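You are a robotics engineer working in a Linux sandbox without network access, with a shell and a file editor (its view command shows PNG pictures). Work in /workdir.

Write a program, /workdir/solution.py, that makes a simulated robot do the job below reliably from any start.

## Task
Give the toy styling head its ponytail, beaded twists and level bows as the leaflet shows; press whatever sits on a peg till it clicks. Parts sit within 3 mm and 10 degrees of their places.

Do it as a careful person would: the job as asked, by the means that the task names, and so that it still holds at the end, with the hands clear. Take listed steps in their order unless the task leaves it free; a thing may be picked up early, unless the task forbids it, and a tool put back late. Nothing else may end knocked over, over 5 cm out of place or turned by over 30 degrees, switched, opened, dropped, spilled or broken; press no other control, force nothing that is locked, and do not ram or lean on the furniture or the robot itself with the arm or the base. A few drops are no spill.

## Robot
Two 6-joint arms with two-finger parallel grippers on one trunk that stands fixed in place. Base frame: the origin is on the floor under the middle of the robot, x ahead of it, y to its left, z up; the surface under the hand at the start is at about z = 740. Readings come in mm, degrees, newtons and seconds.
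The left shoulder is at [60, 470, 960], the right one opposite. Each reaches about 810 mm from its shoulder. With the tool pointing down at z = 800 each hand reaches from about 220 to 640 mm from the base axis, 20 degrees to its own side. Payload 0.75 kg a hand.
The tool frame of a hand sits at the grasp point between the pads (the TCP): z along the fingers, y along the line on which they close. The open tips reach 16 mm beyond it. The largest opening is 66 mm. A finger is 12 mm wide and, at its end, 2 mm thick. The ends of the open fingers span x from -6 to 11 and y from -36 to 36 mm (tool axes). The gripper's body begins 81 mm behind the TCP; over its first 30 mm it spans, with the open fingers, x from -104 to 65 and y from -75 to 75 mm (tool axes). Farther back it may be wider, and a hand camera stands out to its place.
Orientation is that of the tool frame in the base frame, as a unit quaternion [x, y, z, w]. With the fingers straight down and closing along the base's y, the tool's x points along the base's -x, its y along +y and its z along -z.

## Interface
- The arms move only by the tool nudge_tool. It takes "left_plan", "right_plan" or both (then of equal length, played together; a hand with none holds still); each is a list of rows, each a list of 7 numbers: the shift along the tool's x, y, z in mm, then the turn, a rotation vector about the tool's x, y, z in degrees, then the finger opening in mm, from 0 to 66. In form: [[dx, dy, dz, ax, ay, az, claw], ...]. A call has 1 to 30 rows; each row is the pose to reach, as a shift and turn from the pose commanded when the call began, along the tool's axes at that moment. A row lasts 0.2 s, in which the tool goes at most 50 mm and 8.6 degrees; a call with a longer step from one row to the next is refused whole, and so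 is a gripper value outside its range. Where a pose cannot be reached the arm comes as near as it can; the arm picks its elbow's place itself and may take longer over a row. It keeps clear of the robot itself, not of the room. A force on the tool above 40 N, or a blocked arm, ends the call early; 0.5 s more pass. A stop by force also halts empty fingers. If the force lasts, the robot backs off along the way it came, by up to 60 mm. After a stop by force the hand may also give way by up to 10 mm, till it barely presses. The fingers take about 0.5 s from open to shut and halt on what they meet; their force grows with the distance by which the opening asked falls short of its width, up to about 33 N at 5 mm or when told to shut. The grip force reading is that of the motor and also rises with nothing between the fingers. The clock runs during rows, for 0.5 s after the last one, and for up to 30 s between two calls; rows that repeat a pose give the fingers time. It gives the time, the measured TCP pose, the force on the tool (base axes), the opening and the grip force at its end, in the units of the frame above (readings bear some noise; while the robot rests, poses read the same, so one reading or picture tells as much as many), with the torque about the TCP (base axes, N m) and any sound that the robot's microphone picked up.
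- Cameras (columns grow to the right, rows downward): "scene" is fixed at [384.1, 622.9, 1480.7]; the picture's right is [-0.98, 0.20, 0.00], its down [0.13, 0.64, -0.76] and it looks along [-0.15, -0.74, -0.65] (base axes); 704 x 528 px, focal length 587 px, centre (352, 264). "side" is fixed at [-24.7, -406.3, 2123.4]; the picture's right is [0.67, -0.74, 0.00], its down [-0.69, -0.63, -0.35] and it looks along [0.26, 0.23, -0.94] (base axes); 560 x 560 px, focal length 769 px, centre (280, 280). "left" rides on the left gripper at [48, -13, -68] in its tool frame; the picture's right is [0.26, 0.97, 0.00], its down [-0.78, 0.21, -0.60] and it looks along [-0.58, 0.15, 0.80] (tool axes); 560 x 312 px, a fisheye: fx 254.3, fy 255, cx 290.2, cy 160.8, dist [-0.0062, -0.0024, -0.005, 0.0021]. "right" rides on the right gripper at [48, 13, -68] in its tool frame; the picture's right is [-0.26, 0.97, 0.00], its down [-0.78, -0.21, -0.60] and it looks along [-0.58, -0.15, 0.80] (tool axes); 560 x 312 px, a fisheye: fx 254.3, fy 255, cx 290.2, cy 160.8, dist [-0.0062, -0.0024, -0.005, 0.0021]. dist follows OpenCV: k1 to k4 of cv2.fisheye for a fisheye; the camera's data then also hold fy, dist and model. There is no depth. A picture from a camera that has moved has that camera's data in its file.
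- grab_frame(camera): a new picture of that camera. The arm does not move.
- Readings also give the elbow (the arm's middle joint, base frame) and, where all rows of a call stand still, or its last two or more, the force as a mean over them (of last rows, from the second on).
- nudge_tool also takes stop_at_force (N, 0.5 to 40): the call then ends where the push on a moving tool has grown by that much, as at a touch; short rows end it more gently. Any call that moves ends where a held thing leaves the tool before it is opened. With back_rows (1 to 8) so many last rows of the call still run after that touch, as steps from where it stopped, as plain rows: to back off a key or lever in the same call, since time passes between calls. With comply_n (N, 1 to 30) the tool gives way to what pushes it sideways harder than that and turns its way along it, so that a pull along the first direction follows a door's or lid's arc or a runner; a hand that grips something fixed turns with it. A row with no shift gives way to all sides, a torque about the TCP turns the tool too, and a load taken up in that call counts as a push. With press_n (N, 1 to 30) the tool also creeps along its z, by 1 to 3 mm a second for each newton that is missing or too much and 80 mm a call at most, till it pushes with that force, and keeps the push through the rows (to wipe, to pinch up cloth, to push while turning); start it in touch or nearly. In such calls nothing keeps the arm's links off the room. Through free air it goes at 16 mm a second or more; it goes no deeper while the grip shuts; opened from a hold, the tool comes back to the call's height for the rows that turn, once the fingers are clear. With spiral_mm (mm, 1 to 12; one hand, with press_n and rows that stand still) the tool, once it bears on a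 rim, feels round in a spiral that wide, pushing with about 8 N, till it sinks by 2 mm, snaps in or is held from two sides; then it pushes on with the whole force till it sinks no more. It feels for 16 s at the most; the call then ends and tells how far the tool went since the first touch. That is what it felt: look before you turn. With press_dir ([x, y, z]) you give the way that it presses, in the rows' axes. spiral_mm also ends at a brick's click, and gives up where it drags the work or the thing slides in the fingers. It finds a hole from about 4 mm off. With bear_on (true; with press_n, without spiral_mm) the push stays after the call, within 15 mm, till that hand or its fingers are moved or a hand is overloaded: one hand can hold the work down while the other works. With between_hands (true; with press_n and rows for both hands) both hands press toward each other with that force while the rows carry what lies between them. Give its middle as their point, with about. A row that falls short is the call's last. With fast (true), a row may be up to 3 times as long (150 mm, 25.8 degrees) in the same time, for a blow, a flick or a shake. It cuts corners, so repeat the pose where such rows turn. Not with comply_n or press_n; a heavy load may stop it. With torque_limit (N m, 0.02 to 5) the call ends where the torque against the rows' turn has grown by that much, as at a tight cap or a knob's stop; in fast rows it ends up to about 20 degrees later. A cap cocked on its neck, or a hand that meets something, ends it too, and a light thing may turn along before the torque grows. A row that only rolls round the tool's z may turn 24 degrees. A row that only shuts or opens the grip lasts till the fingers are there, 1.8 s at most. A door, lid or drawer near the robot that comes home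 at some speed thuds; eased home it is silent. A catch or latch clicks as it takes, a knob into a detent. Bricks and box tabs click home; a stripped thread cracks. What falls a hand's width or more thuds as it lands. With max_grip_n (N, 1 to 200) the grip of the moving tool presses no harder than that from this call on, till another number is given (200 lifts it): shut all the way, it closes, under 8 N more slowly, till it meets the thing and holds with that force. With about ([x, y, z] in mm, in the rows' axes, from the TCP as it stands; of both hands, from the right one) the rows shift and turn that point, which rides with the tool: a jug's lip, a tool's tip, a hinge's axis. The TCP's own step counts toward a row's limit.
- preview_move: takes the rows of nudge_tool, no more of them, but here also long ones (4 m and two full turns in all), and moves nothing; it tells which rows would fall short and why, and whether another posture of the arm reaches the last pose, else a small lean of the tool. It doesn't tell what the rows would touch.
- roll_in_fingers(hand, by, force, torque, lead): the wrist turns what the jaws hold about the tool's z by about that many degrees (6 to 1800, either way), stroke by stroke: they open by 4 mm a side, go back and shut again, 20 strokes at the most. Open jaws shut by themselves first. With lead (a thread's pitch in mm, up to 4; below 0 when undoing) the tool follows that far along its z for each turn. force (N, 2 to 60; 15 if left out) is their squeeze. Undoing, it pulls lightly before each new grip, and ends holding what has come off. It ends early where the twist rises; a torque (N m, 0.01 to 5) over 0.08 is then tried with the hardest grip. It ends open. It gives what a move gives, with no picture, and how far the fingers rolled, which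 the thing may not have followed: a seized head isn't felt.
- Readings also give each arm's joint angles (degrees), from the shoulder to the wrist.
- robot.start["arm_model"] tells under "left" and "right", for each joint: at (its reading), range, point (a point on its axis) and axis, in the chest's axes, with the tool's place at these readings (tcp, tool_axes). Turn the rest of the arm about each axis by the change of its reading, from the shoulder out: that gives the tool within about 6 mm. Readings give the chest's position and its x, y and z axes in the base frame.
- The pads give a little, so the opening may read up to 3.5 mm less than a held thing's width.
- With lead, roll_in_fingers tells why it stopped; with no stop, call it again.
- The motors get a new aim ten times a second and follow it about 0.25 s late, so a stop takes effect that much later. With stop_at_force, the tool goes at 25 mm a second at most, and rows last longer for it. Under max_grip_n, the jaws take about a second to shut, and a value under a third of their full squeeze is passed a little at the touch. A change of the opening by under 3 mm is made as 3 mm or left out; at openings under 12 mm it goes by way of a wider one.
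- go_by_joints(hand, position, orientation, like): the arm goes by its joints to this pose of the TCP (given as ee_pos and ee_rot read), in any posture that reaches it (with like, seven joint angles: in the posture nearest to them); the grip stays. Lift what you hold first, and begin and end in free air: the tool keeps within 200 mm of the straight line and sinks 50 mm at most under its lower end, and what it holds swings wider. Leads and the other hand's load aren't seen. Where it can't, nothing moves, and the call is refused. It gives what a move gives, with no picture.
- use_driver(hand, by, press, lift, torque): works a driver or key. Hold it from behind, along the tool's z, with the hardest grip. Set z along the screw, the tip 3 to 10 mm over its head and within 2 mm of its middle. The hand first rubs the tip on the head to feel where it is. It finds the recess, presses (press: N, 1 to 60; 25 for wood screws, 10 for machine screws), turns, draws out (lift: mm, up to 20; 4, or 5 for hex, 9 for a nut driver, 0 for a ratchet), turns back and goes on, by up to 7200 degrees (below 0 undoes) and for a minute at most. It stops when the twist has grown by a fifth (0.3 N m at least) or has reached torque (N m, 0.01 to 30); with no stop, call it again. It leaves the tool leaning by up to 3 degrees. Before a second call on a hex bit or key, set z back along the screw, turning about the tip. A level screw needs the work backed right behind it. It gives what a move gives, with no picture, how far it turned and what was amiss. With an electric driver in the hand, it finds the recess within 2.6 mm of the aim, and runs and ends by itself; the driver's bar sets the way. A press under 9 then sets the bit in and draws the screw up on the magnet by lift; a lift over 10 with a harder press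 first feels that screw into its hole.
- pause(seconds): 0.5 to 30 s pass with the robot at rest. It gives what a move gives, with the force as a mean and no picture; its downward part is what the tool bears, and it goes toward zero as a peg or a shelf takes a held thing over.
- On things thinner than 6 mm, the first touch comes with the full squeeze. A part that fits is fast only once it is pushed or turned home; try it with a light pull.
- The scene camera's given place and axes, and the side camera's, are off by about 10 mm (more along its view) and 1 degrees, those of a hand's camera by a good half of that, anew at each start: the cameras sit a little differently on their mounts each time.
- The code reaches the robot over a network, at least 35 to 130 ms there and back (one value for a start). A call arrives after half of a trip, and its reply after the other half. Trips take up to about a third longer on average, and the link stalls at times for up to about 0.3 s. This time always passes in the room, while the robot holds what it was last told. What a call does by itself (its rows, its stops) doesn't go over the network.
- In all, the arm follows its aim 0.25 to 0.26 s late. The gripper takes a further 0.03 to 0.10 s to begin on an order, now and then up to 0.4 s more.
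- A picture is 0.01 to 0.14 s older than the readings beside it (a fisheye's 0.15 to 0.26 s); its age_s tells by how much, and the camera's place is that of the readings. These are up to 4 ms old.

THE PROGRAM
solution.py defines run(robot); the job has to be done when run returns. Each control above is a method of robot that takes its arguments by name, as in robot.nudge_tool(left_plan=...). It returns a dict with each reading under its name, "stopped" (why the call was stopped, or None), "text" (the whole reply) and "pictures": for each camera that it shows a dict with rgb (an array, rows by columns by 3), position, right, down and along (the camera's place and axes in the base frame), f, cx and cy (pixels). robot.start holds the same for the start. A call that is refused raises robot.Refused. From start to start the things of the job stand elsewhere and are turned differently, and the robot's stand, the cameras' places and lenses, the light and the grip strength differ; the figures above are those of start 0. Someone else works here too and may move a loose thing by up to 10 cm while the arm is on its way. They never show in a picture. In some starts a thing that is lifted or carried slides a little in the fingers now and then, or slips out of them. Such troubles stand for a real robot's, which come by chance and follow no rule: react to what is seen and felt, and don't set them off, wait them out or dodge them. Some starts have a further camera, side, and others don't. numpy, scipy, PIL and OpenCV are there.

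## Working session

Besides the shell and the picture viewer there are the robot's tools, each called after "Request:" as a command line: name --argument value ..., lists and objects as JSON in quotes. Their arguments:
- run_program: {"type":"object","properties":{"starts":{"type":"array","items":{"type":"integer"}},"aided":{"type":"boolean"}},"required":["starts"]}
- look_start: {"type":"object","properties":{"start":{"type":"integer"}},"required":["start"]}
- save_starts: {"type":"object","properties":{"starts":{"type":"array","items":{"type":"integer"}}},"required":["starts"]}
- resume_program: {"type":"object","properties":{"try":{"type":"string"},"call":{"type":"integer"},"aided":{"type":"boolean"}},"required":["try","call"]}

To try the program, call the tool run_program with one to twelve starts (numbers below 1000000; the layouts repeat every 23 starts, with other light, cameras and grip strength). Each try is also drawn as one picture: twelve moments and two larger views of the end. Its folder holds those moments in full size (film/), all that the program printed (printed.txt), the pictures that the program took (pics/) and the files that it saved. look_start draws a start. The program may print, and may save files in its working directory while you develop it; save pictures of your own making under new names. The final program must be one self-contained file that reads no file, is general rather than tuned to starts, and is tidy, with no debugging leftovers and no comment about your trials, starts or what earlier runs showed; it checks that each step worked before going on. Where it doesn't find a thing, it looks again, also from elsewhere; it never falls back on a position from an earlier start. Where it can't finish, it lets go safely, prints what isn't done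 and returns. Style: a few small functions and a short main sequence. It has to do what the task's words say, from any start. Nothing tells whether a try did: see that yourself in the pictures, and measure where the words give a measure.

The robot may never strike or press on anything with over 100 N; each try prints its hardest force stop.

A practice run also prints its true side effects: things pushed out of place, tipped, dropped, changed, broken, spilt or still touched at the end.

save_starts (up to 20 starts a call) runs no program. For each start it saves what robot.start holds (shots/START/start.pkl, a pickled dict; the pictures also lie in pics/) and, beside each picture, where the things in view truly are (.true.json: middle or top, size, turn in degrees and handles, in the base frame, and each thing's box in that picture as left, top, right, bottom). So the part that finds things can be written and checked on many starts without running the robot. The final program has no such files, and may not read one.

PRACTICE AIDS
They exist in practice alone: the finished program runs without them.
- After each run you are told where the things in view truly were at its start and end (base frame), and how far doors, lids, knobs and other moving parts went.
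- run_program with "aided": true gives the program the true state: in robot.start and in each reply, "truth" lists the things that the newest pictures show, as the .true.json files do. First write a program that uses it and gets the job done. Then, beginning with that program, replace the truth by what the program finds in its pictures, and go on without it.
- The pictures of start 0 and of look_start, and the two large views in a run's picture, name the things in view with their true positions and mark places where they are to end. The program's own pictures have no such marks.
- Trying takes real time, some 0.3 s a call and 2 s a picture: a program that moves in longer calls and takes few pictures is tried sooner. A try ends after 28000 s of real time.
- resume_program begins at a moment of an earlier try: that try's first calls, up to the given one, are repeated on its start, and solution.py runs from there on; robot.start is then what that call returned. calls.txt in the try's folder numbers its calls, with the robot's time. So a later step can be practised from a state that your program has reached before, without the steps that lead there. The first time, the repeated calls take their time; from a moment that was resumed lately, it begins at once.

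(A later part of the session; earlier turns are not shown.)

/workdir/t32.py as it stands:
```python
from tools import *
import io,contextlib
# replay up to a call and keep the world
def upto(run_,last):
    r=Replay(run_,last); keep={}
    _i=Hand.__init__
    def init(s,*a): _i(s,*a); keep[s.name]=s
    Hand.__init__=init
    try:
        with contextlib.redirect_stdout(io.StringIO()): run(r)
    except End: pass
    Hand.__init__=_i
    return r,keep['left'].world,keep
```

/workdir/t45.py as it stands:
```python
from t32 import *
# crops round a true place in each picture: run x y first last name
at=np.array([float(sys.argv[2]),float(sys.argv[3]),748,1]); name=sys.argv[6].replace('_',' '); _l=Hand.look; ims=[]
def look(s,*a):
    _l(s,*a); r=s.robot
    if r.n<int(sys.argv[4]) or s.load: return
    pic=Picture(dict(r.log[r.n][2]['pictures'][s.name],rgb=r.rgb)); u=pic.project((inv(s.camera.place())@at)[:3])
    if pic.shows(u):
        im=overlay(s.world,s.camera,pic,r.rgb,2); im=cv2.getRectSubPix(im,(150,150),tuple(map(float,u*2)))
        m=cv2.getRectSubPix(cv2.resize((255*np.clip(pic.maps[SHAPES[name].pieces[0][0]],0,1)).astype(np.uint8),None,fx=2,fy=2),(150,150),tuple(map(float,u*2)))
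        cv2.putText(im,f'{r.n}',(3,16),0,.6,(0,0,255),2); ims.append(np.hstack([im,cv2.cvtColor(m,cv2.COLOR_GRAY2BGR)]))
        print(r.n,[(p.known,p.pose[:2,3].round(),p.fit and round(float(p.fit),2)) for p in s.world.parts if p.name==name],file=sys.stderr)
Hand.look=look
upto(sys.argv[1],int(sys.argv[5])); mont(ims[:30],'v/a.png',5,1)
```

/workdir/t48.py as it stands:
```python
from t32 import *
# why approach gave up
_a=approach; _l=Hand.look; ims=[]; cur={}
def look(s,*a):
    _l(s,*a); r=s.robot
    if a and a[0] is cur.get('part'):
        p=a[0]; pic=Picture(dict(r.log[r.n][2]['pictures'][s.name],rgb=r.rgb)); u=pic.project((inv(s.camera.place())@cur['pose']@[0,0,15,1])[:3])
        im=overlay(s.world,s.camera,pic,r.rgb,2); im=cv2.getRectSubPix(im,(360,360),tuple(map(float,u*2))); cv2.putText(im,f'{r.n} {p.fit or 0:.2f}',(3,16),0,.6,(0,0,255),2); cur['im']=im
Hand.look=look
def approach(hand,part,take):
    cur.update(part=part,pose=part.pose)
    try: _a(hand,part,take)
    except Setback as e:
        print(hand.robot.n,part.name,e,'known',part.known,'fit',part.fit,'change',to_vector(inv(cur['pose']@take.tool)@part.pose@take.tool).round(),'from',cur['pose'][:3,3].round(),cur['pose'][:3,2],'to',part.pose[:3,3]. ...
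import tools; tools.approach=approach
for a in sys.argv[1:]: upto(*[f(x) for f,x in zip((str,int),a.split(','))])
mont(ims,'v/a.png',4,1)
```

```bash
cd /workdir; grep -H ': \|rethink\|^#\|missing \[.' runs/031_*/notes.txt | grep -v 'missing \[\]' | cut -c10-170; grep -v '^   ' runs/031_start1001/notes.txt | cut -c1-100 | head -24
```

```text
start1001/notes.txt:white bead: the part is no longer where it was
start1001/notes.txt:white bead: the part is no longer where it was
start1001/notes.txt:white bead: the part is no longer where it was
start1001/notes.txt:white bead: the part is no longer where it was
start1001/notes.txt:white bead: the part is no longer where it was
start1001/notes.txt:white bead: there is no clear way for the arm
start1001/notes.txt:white bead: the part is no longer where it was
start1001/notes.txt:white bead: there is no clear way for the arm
start1001/notes.txt:white bead: the part is no longer where it was
start1001/notes.txt:white bead: the part is no longer where it was
start1001/notes.txt:white bead: there is no clear way for the arm
start1001/notes.txt:white bead: the part is no longer where it was
start1018/notes.txt:pink bobble: the part is no longer where it was
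start1040/notes.txt:pink twist: the part cannot be brought there as it is held
start1040/notes.txt:   rethink 0.0 0.02 -0.18 !
start1040/notes.txt:blue twist: the part is no longer where it was
start1040/notes.txt:blue twist: the part is no longer where it was
start1040/notes.txt:   rethink 0.43 0.51 -0.18 !
start1040/notes.txt:blue twist: the part is no longer where it was
start1040/notes.txt:blue twist: the part is no longer where it was
start1040/notes.txt:   rethink 0.87 0.88 -0.18 !
start1056/notes.txt:white bead: the part is no longer where it was
start1076/notes.txt:scrunchie: the part is no longer where it was
start948991/notes.txt:   rethink 0.63 0.66 -0.18 !
start948991/notes.txt:pink bobble: the part does not go onto its pin
easel [ 163. -120.] missing []
stem left 4.9 tilt 105  # 34
scrunchie right 0.4 tilt 28  # 62
ring left 2.8 tilt 36  # 90
puff right 0.4 tilt 28  # 116
pink twist left 1.8 tilt 50  # 143
blue twist right 1.7 tilt 50  # 172
white bead right 3.7 tilt -14 relay # 205
white bead left 0.5 tilt 28  # 225
white bead left 47.6 tilt -53 relay # 296
white bead: the part is no longer where it was
white bead left 38.7 tilt -53 relay # 300
white bead: the part is no longer where it was
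white bead left 43.1 tilt -53 relay # 304
white bead: the part is no longer where it was
white bead left 49.3 tilt -53 relay # 308
white bead: the part is no longer where it was
white bead left 49.1 tilt -53 relay # 312
white bead: the part is no longer where it was
white bead left 48.5 tilt -48 relay # 316
white bead: there is no clear way for the arm
white bead left 50.5 tilt -53 relay # 316
white bead: the part is no longer where it was
white bead left 48.3 tilt -48 relay # 320
```

```bash
cd /workdir && python3 t48.py 31:1001,330 31:1040,260 2>&1 | cut -c1-230; grep -n -A16 "blue twist" runs/031_start1040/notes.txt | head -24 | cut -c1-160; grep "white bead" runs/031_start1001/notes.txt | tail -5
```

```text
298 white bead the part is no longer where it was known False fit 0.3969886 change [-0.  0.  0.  0.  0. -0.] from [637.  23. 740.] [-0. -0.  1.] to [637.  23. 740.] [-0. -0.  1.]
302 white bead the part is no longer where it was known False fit 0.40767956 change [-0.  0. -0.  0.  0. -0.] from [635.  22. 740.] [-0. -0.  1.] to [635.  22. 740.] [-0. -0.  1.]
306 white bead the part is no longer where it was known False fit 0.40112346 change [-0.  0.  0. -0.  0.  0.] from [635.  22. 740.] [-0. -0.  1.] to [635.  22. 740.] [-0. -0.  1.]
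310 white bead the part is no longer where it was known False fit 0.40642637 change [ 0.  0. -0.  0. -0. -0.] from [636.  22. 740.] [-0. -0.  1.] to [636.  22. 740.] [-0. -0.  1.]
314 white bead the part is no longer where it was known False fit 0.40453196 change [-0.  0. -0.  0. -0. -0.] from [635.  23. 740.] [-0. -0.  1.] to [635.  23. 740.] [-0. -0.  1.]
316 white bead there is no clear way for the arm known True fit 0.6459186 change [-0. -0. -0. -0.  0.  0.] from [635.  23. 740.] [-0.  0.  1.] to [635.  23. 740.] [-0.  0.  1.]
318 white bead the part is no longer where it was known False fit 0.4084324 change [ 0.  0. -0.  0. -0. -0.] from [635.  23. 740.] [-0.  0.  1.] to [635.  23. 740.] [-0.  0.  1.]
320 white bead there is no clear way for the arm known True fit 0.6127392 change [ 0. -0. -0. -0. -0.  0.] from [635.  22. 740.] [-0.  0.  1.] to [635.  22. 740.] [-0.  0.  1.]
323 white bead the part is no longer where it was known False fit 0.36737382 change [-0.  0.  0.  0.  0. -0.] from [635.  22. 740.] [-0.  0.  1.] to [635.  22. 740.] [-0.  0.  1.]
228 blue twist the part is no longer where it was known True fit 0.6010671 change [ -73.   -4.   61. -102.  -17. -122.] from [ 483. -409.  750.] [-0.99  0.13  0.  ] to [ 551. -414.  750.] [ 0.89 -0.45 -0.  ]
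231 blue twist the part is no longer where it was known False fit 0.2989792 change [ 0. -1.  0. -0. -0. -0.] from [ 551. -414.  750.] [ 0.89 -0.45 -0.  ] to [ 551. -413.  750.] [ 0.89 -0.45 -0.  ]
237 blue twist the part is no longer where it was known True fit 0.78620845 change [-13.   2.  11. 123.  -1. 123.] from [ 551. -421.  750.] [-0.93  0.37 -0.  ] to [ 537. -415.  753.] [ 0.95 -0.27 -0.18]
239 blue twist the part is no longer where it was known True fit 0.9823876 change [ 10.   6.   4. -15. -36. 162.] from [ 537. -415.  753.] [ 0.95 -0.27 -0.18] to [ 553. -414.  750.] [-1.    0.04 -0.  ]
31:blue twist right 3.1 tilt 50  # 224
32:blue twist: the part is no longer where it was
33:blue twist right 3.1 tilt 75  # 228
34:blue twist: the part is no longer where it was
35:blue twist right 2.6 tilt 50  # 234
36-   rethink 0.43 0.51 -0.18 !
37:blue twist: the part is no longer where it was
38:blue twist right 4.6 tilt -90 relay # 237
39:blue twist: the part is no longer where it was
40:blue twist right 2.9 tilt 75  # 239
41-   rethink 0.87 0.88 -0.18 !
42-   at [-1.   0.   2.5] fit 0.93 gap -0.5 held 0.91 [-1.6 -0.4  0.8] [ 0. -0.  0.]
43-   fit 0.64 1.00 lined -0.6,1.1,11.2 (4.2,0.0,10.6 X4.2,-0.2,10.7 (-1.0,-1.5,8.9 X-0.9,-1.6,8.7 (3.7,-2.8,9.4 X3.9,-3.0,9.4 (3.8,-0.1,9.2 X3.9,-0.1,9.1 down 
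44-   left 0.87 0.94 [-0.  -0.2 -0.2  0.6 -0.   0.1]
45-white bead left 0.5 tilt 20  # 280
46-   at [-0.4  1.9  0.8] fit 1.00 gap -0.1 held 1.00 [ 0.1 -0.3  0.7] [ 0. -1.  0.]
47-   fit 1.00 0.00 lined 0.0,0.7,45.3 down 0.8,1.0,3.1 tool [ 1.9  0.5 -2.5]
48-   left 1.00 0.98 [-0.4  0.4  0.2 -0.3 -0.6 -0. ]
49-white bead right 0.2 tilt 20  # 312
50-   at [-1.2  0.1  0.2] fit 1.00 gap -0.1 held 0.83 [ 0.6 -0.1  0.1] [ 0. -3.  0.]
51-   fit 0.83 0.00 lined -1.0,-0.5,44.3 (-0.6,-1.6,32.9 X-0.8,-1.3,32.5 q-0.3,0.7,23.4 (0.5,-0.4,20.0 p-0.4,0.8,14.5 down -0.8,0.2,-0.0 tool [0.7 0.4 0.2]
52-   left 0.98 0.98 [-0.3 -0.1  0.2 -0.3 -0.3  0. ]
53-purple bead left 1.1 tilt 36  # 343
54-   at [ 0.3 -0.4  0.8] fit 1.00 gap -0.5 held 1.00 [-0.2 -0.1  0.5] [0. 1. 0.]
white bead left 51.0 tilt -48 relay # 356
white bead: there is no clear way for the arm
white bead left 53.1 tilt -48 relay # 356
white bead: the part is no longer where it was
white bead right 0.3 tilt 20  # 416
```

View /workdir/v/a.png

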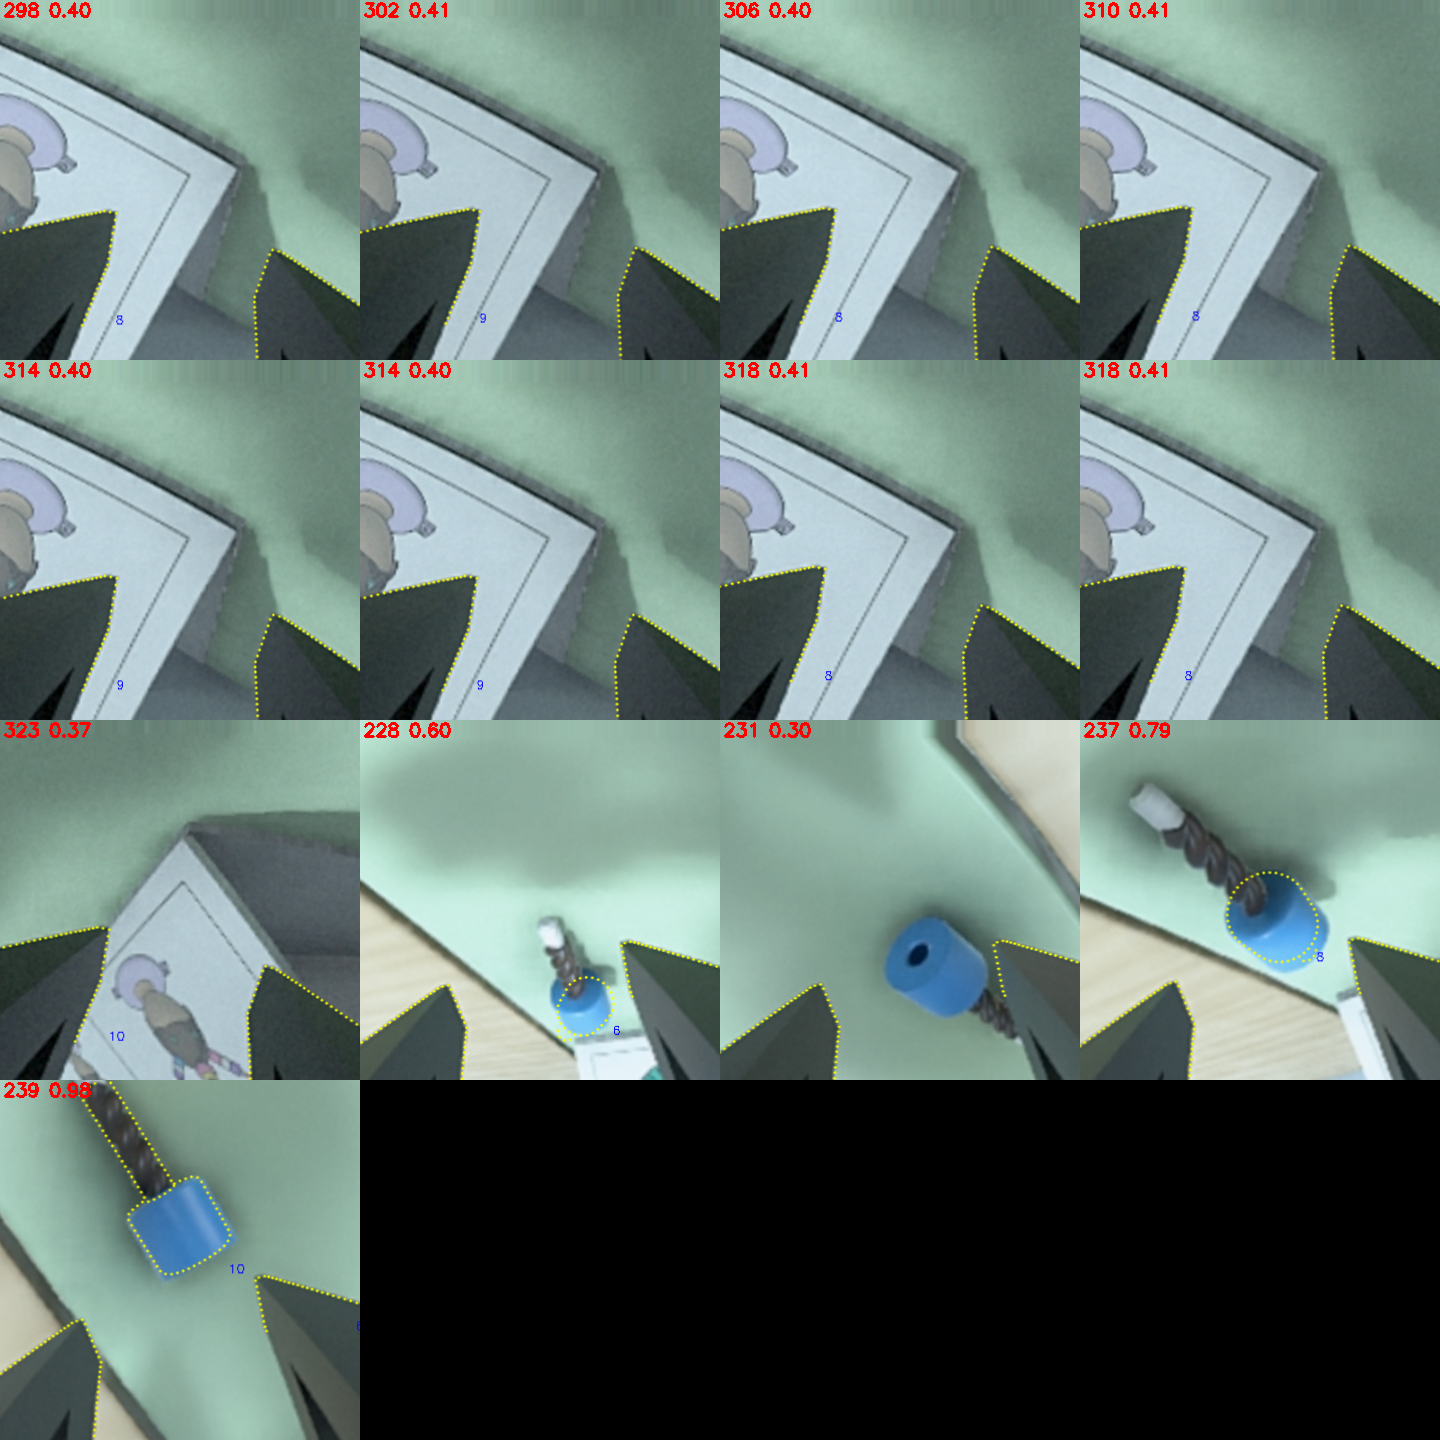

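```bash
cd /workdir && python3 t45.py 31:1001 529 -310 0 417 white_bead 2>&1 | sed 's/array//g; s/np.//g' | awk 'NR%3==1' | cut -c1-110 | tail -22
```

```text
4 [(False, ([0., 0.]), None), (False, ([0., 0.]), None)]
16 [(False, ([0., 0.]), None), (False, ([0., 0.]), None)]
24 [(False, ([0., 0.]), None), (False, ([0., 0.]), None)]
66 [(True, ([ 556., -167.]), None), (True, ([ 518., -310.]), None)]
90 [(True, ([ 557., -167.]), 1.0), (True, ([ 518., -310.]), None)]
122 [(True_, ([ 557., -167.]), 0.84), (True_, ([ 519., -311.]), 0.72)]
172 [(True_, ([ 557., -167.]), None), (False_, ([ 519., -311.]), None)]
255 [(True, ([-0.,  0.]), 1.0), (False_, ([241., -57.]), None)]
267 [(True, ([-0.,  0.]), None), (False_, ([241., -57.]), None)]
276 [(True, ([-0.,  0.]), None), (False_, ([241., -57.]), None)]
288 [(True, ([-0., -0.]), None), (False_, ([241., -57.]), None)]
300 [(True, ([-0., -0.]), None), (True, ([635.,  22.]), 0.66)]
312 [(True, ([-0., -0.]), None), (True, ([635.,  23.]), 0.62)]
323 [(True, ([-0., -0.]), None), (False_, ([635.,  22.]), 0.37)]
331 [(True, ([-0., -0.]), None), (False, ([635.,  22.]), None)]
345 [(True, ([-0., -0.]), None), (False, ([635.,  22.]), None)]
360 [(True, ([-0., -0.]), None), (True, ([644.,  21.]), 0.67)]
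372 [(True, ([-0., -0.]), None), (True_, ([645.,  21.]), None)]
381 [(True, ([-0., -0.]), None), (True_, ([645.,  21.]), None)]
393 [(True, ([-0., -0.]), None), (True_, ([645.,  21.]), 0.36)]
403 [(True, ([-0., -0.]), None), (True_, ([645.,  21.]), None)]
```

View /workdir/v/a.png

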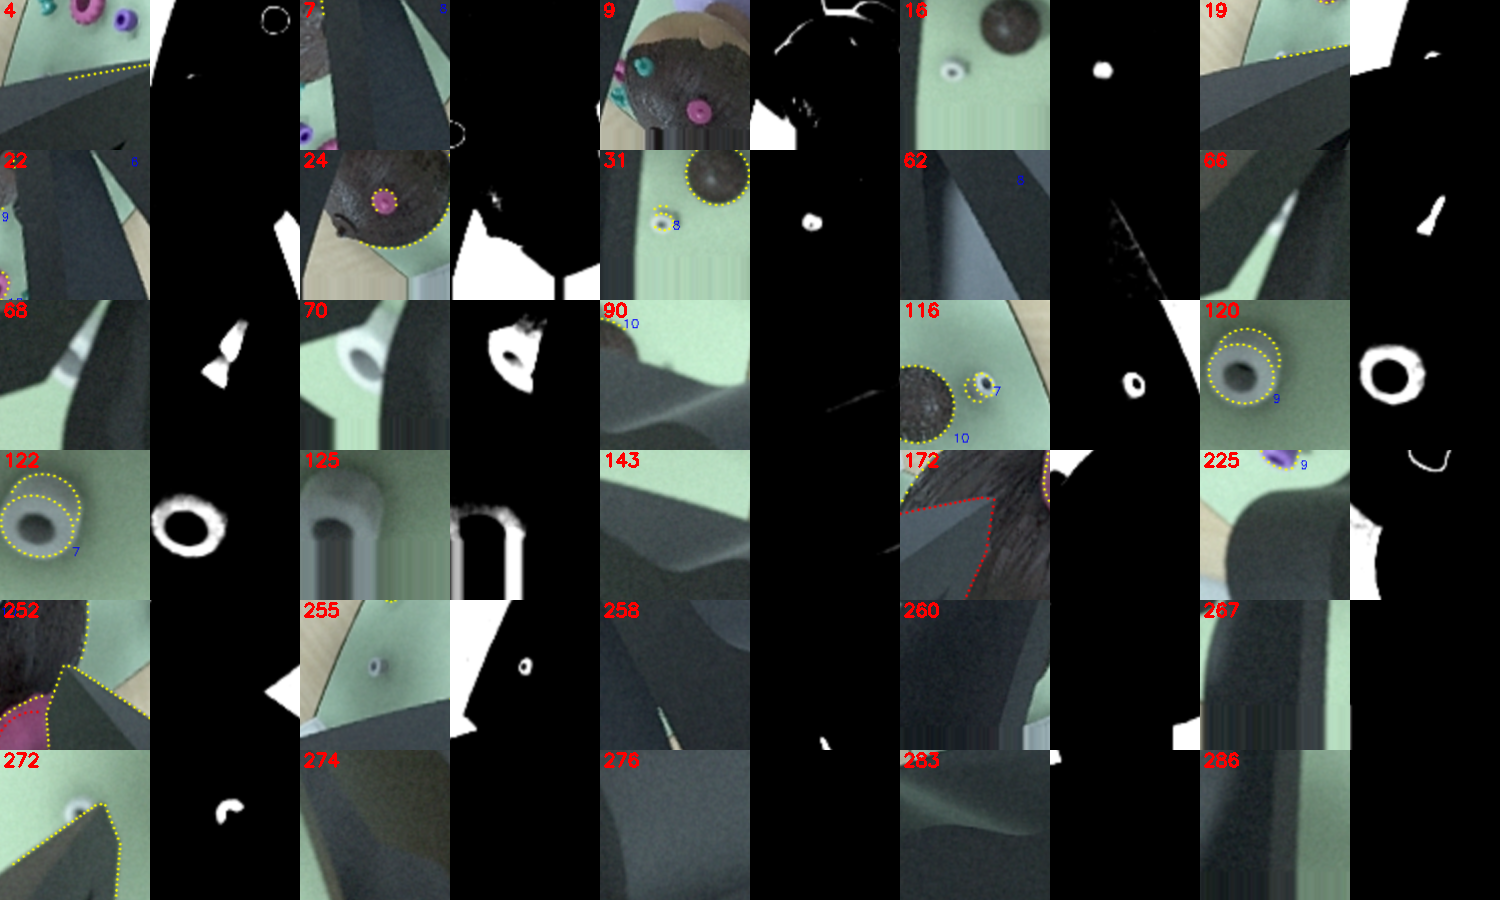

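```bash
cd /workdir && ls && wc -l src/* && cat build.py && cat src/g_task.py
```

```text
an.py
batch.py
build.py
dev.py
ds
e2.py
e3.py
ed.py
empty.py
evds.py
evds2.py
evst.py
explib.py
final_024.py
fing.py
grip.pkl
lay.py
mkds.py
mkst.py
mont.py
pics
runs
shape.py
shots
shst.py
sol.py
solution.py
src
src_012
src_015
src_017
src_018
src_019
src_020
src_022
src_023
src_024
src_030
src_031
start0
state.pkl
state.py
surv.sh
t1.py
t10.py
t11.py
t12.py
t13.py
t14.py
t15.py
t16.py
t17.py
t18.py
t19.py
t2.py
t20.py
t21.py
t22.py
t23.py
t24.py
t25.py
t26.py
t27.py
t28.py
t29.py
t3.py
t30.py
t31.py
t32.py
t33.py
t34.py
t35.py
t36.py
t37.py
t38.py
t39.py
t4.py
t40.py
t41.py
t42.py
t43.py
t44.py
t45.py
t46.py
t47.py
t48.py
t49.py
t5.py
t50.py
t6.py
t7.py
t8.py
t9.py
t9b.py
taps.py
tools.py
tplan.py
tplan.sh
v
vis.py
x1.py
x2.py
x3.py
x4.py
x5.py
x_give.py
x_prev.py
x_tap.py
xbuild.py
  131 src/a_geom.py
  173 src/b_shapes.py
  186 src/c_vision.py
  325 src/d_world.py
  221 src/e_plan.py
  198 src/f_arm.py
  315 src/g_task.py
 1549 total
import sys,glob,os
def source(): return '\n\n'.join(open(f).read() for f in sorted(glob.glob('/workdir/'+os.environ.get('SRC','src')+'/*.py')))
if __name__=='__main__':
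    s=source()
    if len(sys.argv)==1: s=''.join(l for l in s.splitlines(True) if '# DEV' not in l)
    for f in sys.argv[1:]: s+='\n\n'+open(f).read()
    open('/workdir/solution.py','w').write(s); open('/workdir/sol.py','w').write(source())
# ---------------------------------------------------------------- finding things

# Where a hand's camera stands (x, y toward its own side, height), where it looks, and the roll of the wrist.
OVERVIEWS = [((330, 90, 400), (380, 20), 40), ((400, 140, 390), (500, 60), -60), ((420, 330, 340), (470, 260), -30),
             ((300, 300, 330), (320, 240), 60), ((300, 120, 370), (290, 40), 130)]


def use(hands, name):
    """Gets the other hand out of the way of this one."""
    for hand in hands.values():
        if hand.name != name and abs(hand.q - PARKED).max() > 5:
            hand.travel(PARKED)
    return hands.get(name)


def views(world):
    """Viewpoints as (hand, eye, target, roll): of the whole mat, from all round the head, then a second such set."""
    for way, angles in ((1, (-70, -110, -150)), (-1, (-90, -130, -175))):
        for (name, side), (eye, target, roll) in product(SIDES.items(), OVERVIEWS):
            mirror = np.array([1, -side, 1])
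            yield name, eye * mirror + TABLE * UP, np.r_[target, TABLE] * mirror, way * roll
        for (name, side), angle in product(SIDES.items(), angles) if world.head.known else []:
            around = world.head.pose @ turn('z', side * angle)
            target = around @ turn('z', -side * angle / 6) @ [100, 0, 0, 1]
            yield name, (around @ [190, 0, 250, 1])[:3], target[:3], None


def search(world, hands, find):
    """Looks from one viewpoint after another till find() gives something, and returns that."""
    for name, *view in views(world):
        if found := find():
            return found
        q = hands[name].viewpoint(*view)
        if q is not None:
            with suppress(Setback):
                use(hands, name).travel(q)
                hands[name].look()
    return find()


# ---------------------------------------------------------------- handling a part

STRIDE = 6.5    # how far a part is lowered at a time
NEARLY = 5.5    # a part this near to its seat is on its pin
# Where a part is tried, one place after the other, off the axis on which its pin is seen.
TRIES = np.array([np.sqrt(k) * np.array([np.cos(2.4 * k), np.sin(2.4 * k)]) for k in range(10)])


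def approach(hand, part, take):
    """Brings the open fingers round a part on the mat, looking on the way."""
    def room():
        q = inverse(hand.side, backed_off(part.pose @ take.tool))
        return np.min(clearance(hand.side, q, hand.boxes(), obstacles(hand.world, [part])))

    hand.opening = take.hold.opening
    planned, least_room = part.pose @ take.tool, min(room() - 2, -4)
    hand.travel(hand.posture(planned @ shift(z=-HOVER)))
    for back in (HOVER / 2, 0):
        hand.look(part)
        if part.fit is not None and part.fit < SEEN:
            hand.world.lose(part)
        if not part.known or abs(to_vector(inv(planned) @ part.pose @ take.tool)).max() > 15:
            raise Setback('the part is no longer where it was')
        if room() < least_room:
            raise Setback('something is in the way')
        if not hand.settle(part.pose @ take.tool @ shift(z=-back), 1.2 + back / 5):
            hand.back_off()
            raise Setback('the hand does not get to the part')


def pick(hand, part, take):
    """Takes a part from the mat and lifts it."""
    approach(hand, part, take)
    hand.look()
    note = f'   at {to_vector(inv(part.pose @ take.tool) @ hand.tool.place())[:3].round(1)} fit {part.fit or 0:.2f}'  # DEV
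    hand.grip(0)
    note += f' gap {hand.gap - take.hold.width:.1f}'  # DEV
    if hand.gap < 3 or (take.hold.firm and not -4.5 < hand.gap - take.hold.width < 2):
        print(note)  # DEV
        hand.grip(take.hold.opening)
        hand.back_off()
        raise Setback('the fingers did not close on the part as meant')
    hand.world.put(part, hand.tool, squared(inv(hand.tool.place()) @ part.pose, part.shape, take), [1, 0.4, 1, 1, 2, 1])
    before = part.pose  # DEV
    hand.back_off()
    hand.look()
    print(note, f'held {part.fit or 0:.2f}', (inv(before) @ part.pose)[:3, 3].round(1), to_vector(part.pose @ inv(before))[3:].round())  # DEV


def squared(pose, shape, take):
    """The pose in the tool's frame that a part takes on when the fingers close on it."""
    hold = pose @ take.spin @ take.hold.place
    between = frame(hold[:3, 3] * [1, 0, 1], hold[:3, 2] * [1, 0, 1], hold[:3, 0])
    return shift(y=-hold[1, 3]) @ pose if shape.ball else between @ inv(hold) @ pose


def has_turned(part, earlier_pose):
    return norm(to_vector(inv(earlier_pose) @ part.pose)[3:]) > 8


def cheapest(costs):
    if costs.min() > 20:
        raise Setback('the part cannot be brought there as it is held')
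    if costs.min() > 6: print('   stroke cost', costs.min().round(1))  # DEV
    return costs.argmin()


def let_go(hand, hold, carrier, pose, doubt):
    part = hand.load
    hand.world.put(part, carrier, pose, doubt)
    hand.grip(hold.opening)
    hand.back_off()
    hand.look(None if carrier else part)
    print(f'   left {part.fit or 0:.2f} {part.in_view:.2f}', to_vector(inv(pose) @ part.pose).round(1))  # DEV


def over_table(tools, opening):
    """These tool poses, raised as far as it takes to keep the fingertips off the table."""
    return shift(z=np.maximum(1.5 - fingertip_height(tools, opening), 0)) @ tools


def put_down(hand, hold, spots):
    """Sets the held part down on the mat, at the one of these spots that suits best."""
    part = hand.load
    spots = (np.array(spots)[:, None] @ spins(part.shape, 6 if len(spots) == 1 else 30)).reshape(-1, 4, 4)
    for _ in range(3):
        planned = part.pose
        strokes = backed_off(over_table(spots @ inv(planned), hold.opening))
        costs = stroke_costs(hand.side, strokes, gripper_boxes(hold.opening), obstacles(hand.world, [part]))
        spot = spots[cheapest(costs)]
        hand.travel(hand.posture(spot @ inv(planned) @ shift(z=-HOVER)))
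        hand.look()
        if not has_turned(part, planned):
            break
    down = over_table(shift(z=-0.5) @ spot @ inv(part.pose), hold.opening)
    hand.glide(shift(z=6) @ down)
    hand.glide(down, learn=False)
    let_go(hand, hold, None, spot, [3, 3, 0.2, 0.2, 0.2, 0.1 if part.shape.round and not part.shape.lies else 10])


def put_back(hand, hold):
    """Frees the hand. A part that cannot be laid as it was is let go as it hangs, right on the mat."""
    part = hand.load
    spots = np.array(free_spots(hand.world, part))
    with suppress(Setback):
        put_down(hand, hold, spots)
    if hand.load:
        hanging = turn('z', np.arange(0, 360, 90)) @ turn('y', 180) @ part.pose
        hanging = shift(z=-apply(hanging, part.points())[..., 2].min()) @ hanging
        places = np.unique(spots[:, :2, 3], axis=0)
        put_down(hand, hold, (shift(*places.T, TABLE)[:, None] @ hanging).reshape(-1, 4, 4))
        hand.world.lose(part)


class Fitting:
    """Brings the part in a hand onto its pin."""

    def __init__(self, hand, hold, carrier, step):
        self.hand, self.hold, self.part, self.carrier, self.step = hand, hold, hand.load, carrier, step
        self.seat = step.seat
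        self.drift = np.zeros(2)    # how far aside of its aim the part tends to land

    def tool_at(self, height, aside=(0, 0)):
        return self.carrier.place() @ self.seat @ shift(*aside, height) @ inv(self.part.pose)

    def position(self):
        """Where the part is from its seat: aside (x, y) and height."""
        at = (inv(self.carrier.place() @ self.seat) @ self.part.place())[:3, 3]
        return at[:2], at[2]

    def show(self, text):  # DEV
        self.note += f' {text}' + ','.join(f'{v:.1f}' for v in np.r_[self.position()])  # DEV
    def line_up(self, from_the_sides):
        """Looks at the pin and the part, and holds the part just over the pin's tip."""
        hand, tip, seats = self.hand, self.step.travel, self.step.seat @ spins(self.part.shape)
        planned, spheres = self.part.pose, obstacles(hand.world, [self.part] + stack(hand.world, self.carrier))
        costs = fitting_costs(hand.side, self.carrier.place() @ seats, self.step, planned, self.hold, spheres)
        self.seat = seats[cheapest(costs)]
        for side in (40, -40) if from_the_sides else []:
            view = self.tool_at(tip) @ shift(0, side, -60)
            if stroke_costs(hand.side, view[None, None], hand.boxes(), obstacles(hand.world, [self.part]))[0] < 8:
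                hand.travel(hand.posture(view))
                hand.look()
        hand.travel(hand.posture(self.tool_at(tip + STANDOFF)))
        for height in (tip + 10, tip + 3):
            hand.look()
            if has_turned(self.part, planned):
                return False
            if not hand.settle(self.tool_at(height), [1.2, 1.2, 1.5] if height < tip + 5 else 5):
                return False
        return True

    def advance(self, goal, aside):
        """Lowers the part to this height, with a light push if need be; tells whether it got there."""
        enough = max(goal + 2.5, NEARLY)
        self.hand.glide(self.tool_at(goal, aside - self.drift), pace=4, learn=False)
        if self.position()[1] > enough:
            self.drift += np.clip(0.4 * (self.position()[0] - aside), -0.6, 0.6)
            self.show('(')  # DEV
            self.hand.press(7)
            self.show('p' if self.position()[1] < enough else 'X')  # DEV
        if enough < self.position()[1] < self.step.travel - 1 and not self.hand.clicked:
            self.hand.press(13)
            self.show('q' if self.position()[1] < enough else 'Y')  # DEV
        return self.position()[1] < enough

    def lower(self, spread):
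        """Lowers the part along the pin. Where it catches, it is lifted and tried again a little aside."""
        tries, goal, self.drift = list(spread * TRIES), np.inf, np.zeros(2)
        while goal > 0 and not self.hand.clicked:
            goal = max(self.position()[1] - STRIDE, -0.5)
            if not self.advance(goal, tries[0]):
                del tries[0]
                if not tries:
                    return False
                self.lift_to(tries[0] - self.drift)
                goal = np.inf
        return True

    def lift_to(self, anew):
        """Moves a part that has caught aside. If it caught above the pin's tip, it reaches farther than it seemed."""
        self.part.pose = self.part.pose @ shift(z=-np.clip(self.position()[1] - self.step.travel - 1.5, 0, 4))
        aside, height = self.position()
        self.hand.glide(self.tool_at(height + 4, aside), self.tool_at(height + 8, anew),
                        self.tool_at(height + 2.5, anew), pace=4, learn=False)

    def on_pin(self):
        aside, height = self.position()
        return norm(aside) < 5 and -3.5 < height < NEARLY + 1

    def press_home(self):
        self.show('down ')  # DEV
        for force in (10, 15, 20, 25, 30, 34) if self.step.clicks else []:
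            if self.on_pin() and not self.hand.clicked:
                self.hand.press(force)
                if self.hand.clicked or force > 33: self.show(f'{force}N({-self.hand.force @ -(self.carrier.place() @ self.seat)[:3, 2]:.0f}) ')  # DEV
        self.hand.relax()
        return self.hand.clicked if self.step.clicks else self.on_pin()

    def run(self):
        for attempt in range(3):
            self.hand.clicked = False
            if self.line_up(self.part.shape.lies or attempt > 0):
                self.note = f'   fit {self.part.fit or 0:.2f} {self.carrier.fit or 0:.2f}'; self.show('lined ')  # DEV
                lowered = self.lower(0.7 + 0.3 * attempt)
                if lowered and self.press_home():
                    print(self.note, 'tool', (self.part.pose[:3, :3] @ np.r_[self.position()]).round(1))  # DEV
                    doubt = [0.2, 0.2, 0.3, 1, 1, 0.5] if self.step.clicks else [0.8, 0.8, 0.5, 2, 2, 0.1]
                    return let_go(self.hand, self.hold, self.carrier, self.seat, doubt)
                print(self.note)  # DEV
                self.hand.glide(self.tool_at(self.step.travel + STANDOFF, self.position()[0]), pace=5, learn=False)
                self.hand.look()
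                if lowered and self.part.shape.ball:    # a ball can roll in the fingers without showing it
                    break
        raise Setback('the part does not go onto its pin')


# ---------------------------------------------------------------- the job

def choose(world, carrier, step, failed):
    """Which part to take for a step, how, and where to put it down on the way; None if none can be taken."""
    plans = [(part, *plan_carry(world, part, carrier, step, failed))
             for part in world.held(None) if part.name == step.part]
    return min((plan for plan in plans if plan[1].cost < np.inf), key=lambda plan: plan[1].cost, default=None)


def check_seated(world, hands, part):
    if not search(world, hands, lambda: (part.fit or 0) > SEEN):
        world.lose(part)
        raise Setback('the part is not to be seen on its pin')


def do_step(world, hands, step):
    carrier = next(thing for thing in world.things if thing.name == step.onto)
    failed = []
    for _ in range(16):
        plan = search(world, hands, lambda: choose(world, carrier, step, failed))
        if not plan:
            raise Stuck('it is nowhere to be seen, or out of reach')
        part, take, spot = plan
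        print(step.part, take.hand, round(take.cost, 1), 'tilt', round(np.degrees(np.arccos(-take.tool[2, 2])) * np.sign((inv(take.spin) @ take.tool)[2, 0])), 'relay' if spot is not None else '', '#', hands['left'].robot.n)  # DEV
        hand, tool = hands[take.hand], part.pose @ take.tool
        try:
            pick(use(hands, take.hand), part, take)
            if spot is None:
                Fitting(hand, take.hold, carrier, step).run()
                return check_seated(world, hands, part)
            put_down(hand, take.hold, [spot])
        except (Setback, hand.robot.Refused) as setback:
            print(f'{step.part}: {setback}')
            failed.append(tool)
            if hand.load:
                put_back(hand, take.hold)
    raise Stuck('it kept going wrong')


def run(robot):
    world = World()
    hands = {name: Hand(robot, world, name) for name in SIDES}
    steps = list(STEPS)
    try:
        for hand in hands.values():
            hand.jump(PARKED)
        if not search(world, hands, lambda: world.head.known):
            raise Stuck('the head is nowhere to be seen')
        search(world, hands, lambda: not world.missing())
        print('easel', (inv(world.head.pose) @ world.easel())[:2, 3], 'missing', [b.name for b in world.missing()])  # DEV
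        while steps:
            do_step(world, hands, steps[0])
            del steps[0]
    except (Stuck, Setback, robot.Refused) as trouble:
        print(f'Not done: {", ".join(step.part for step in steps)}. The {steps[0].part}: {trouble}.')
    with suppress(Setback, robot.Refused):
        use(hands, None)
    return world  # DEV
```

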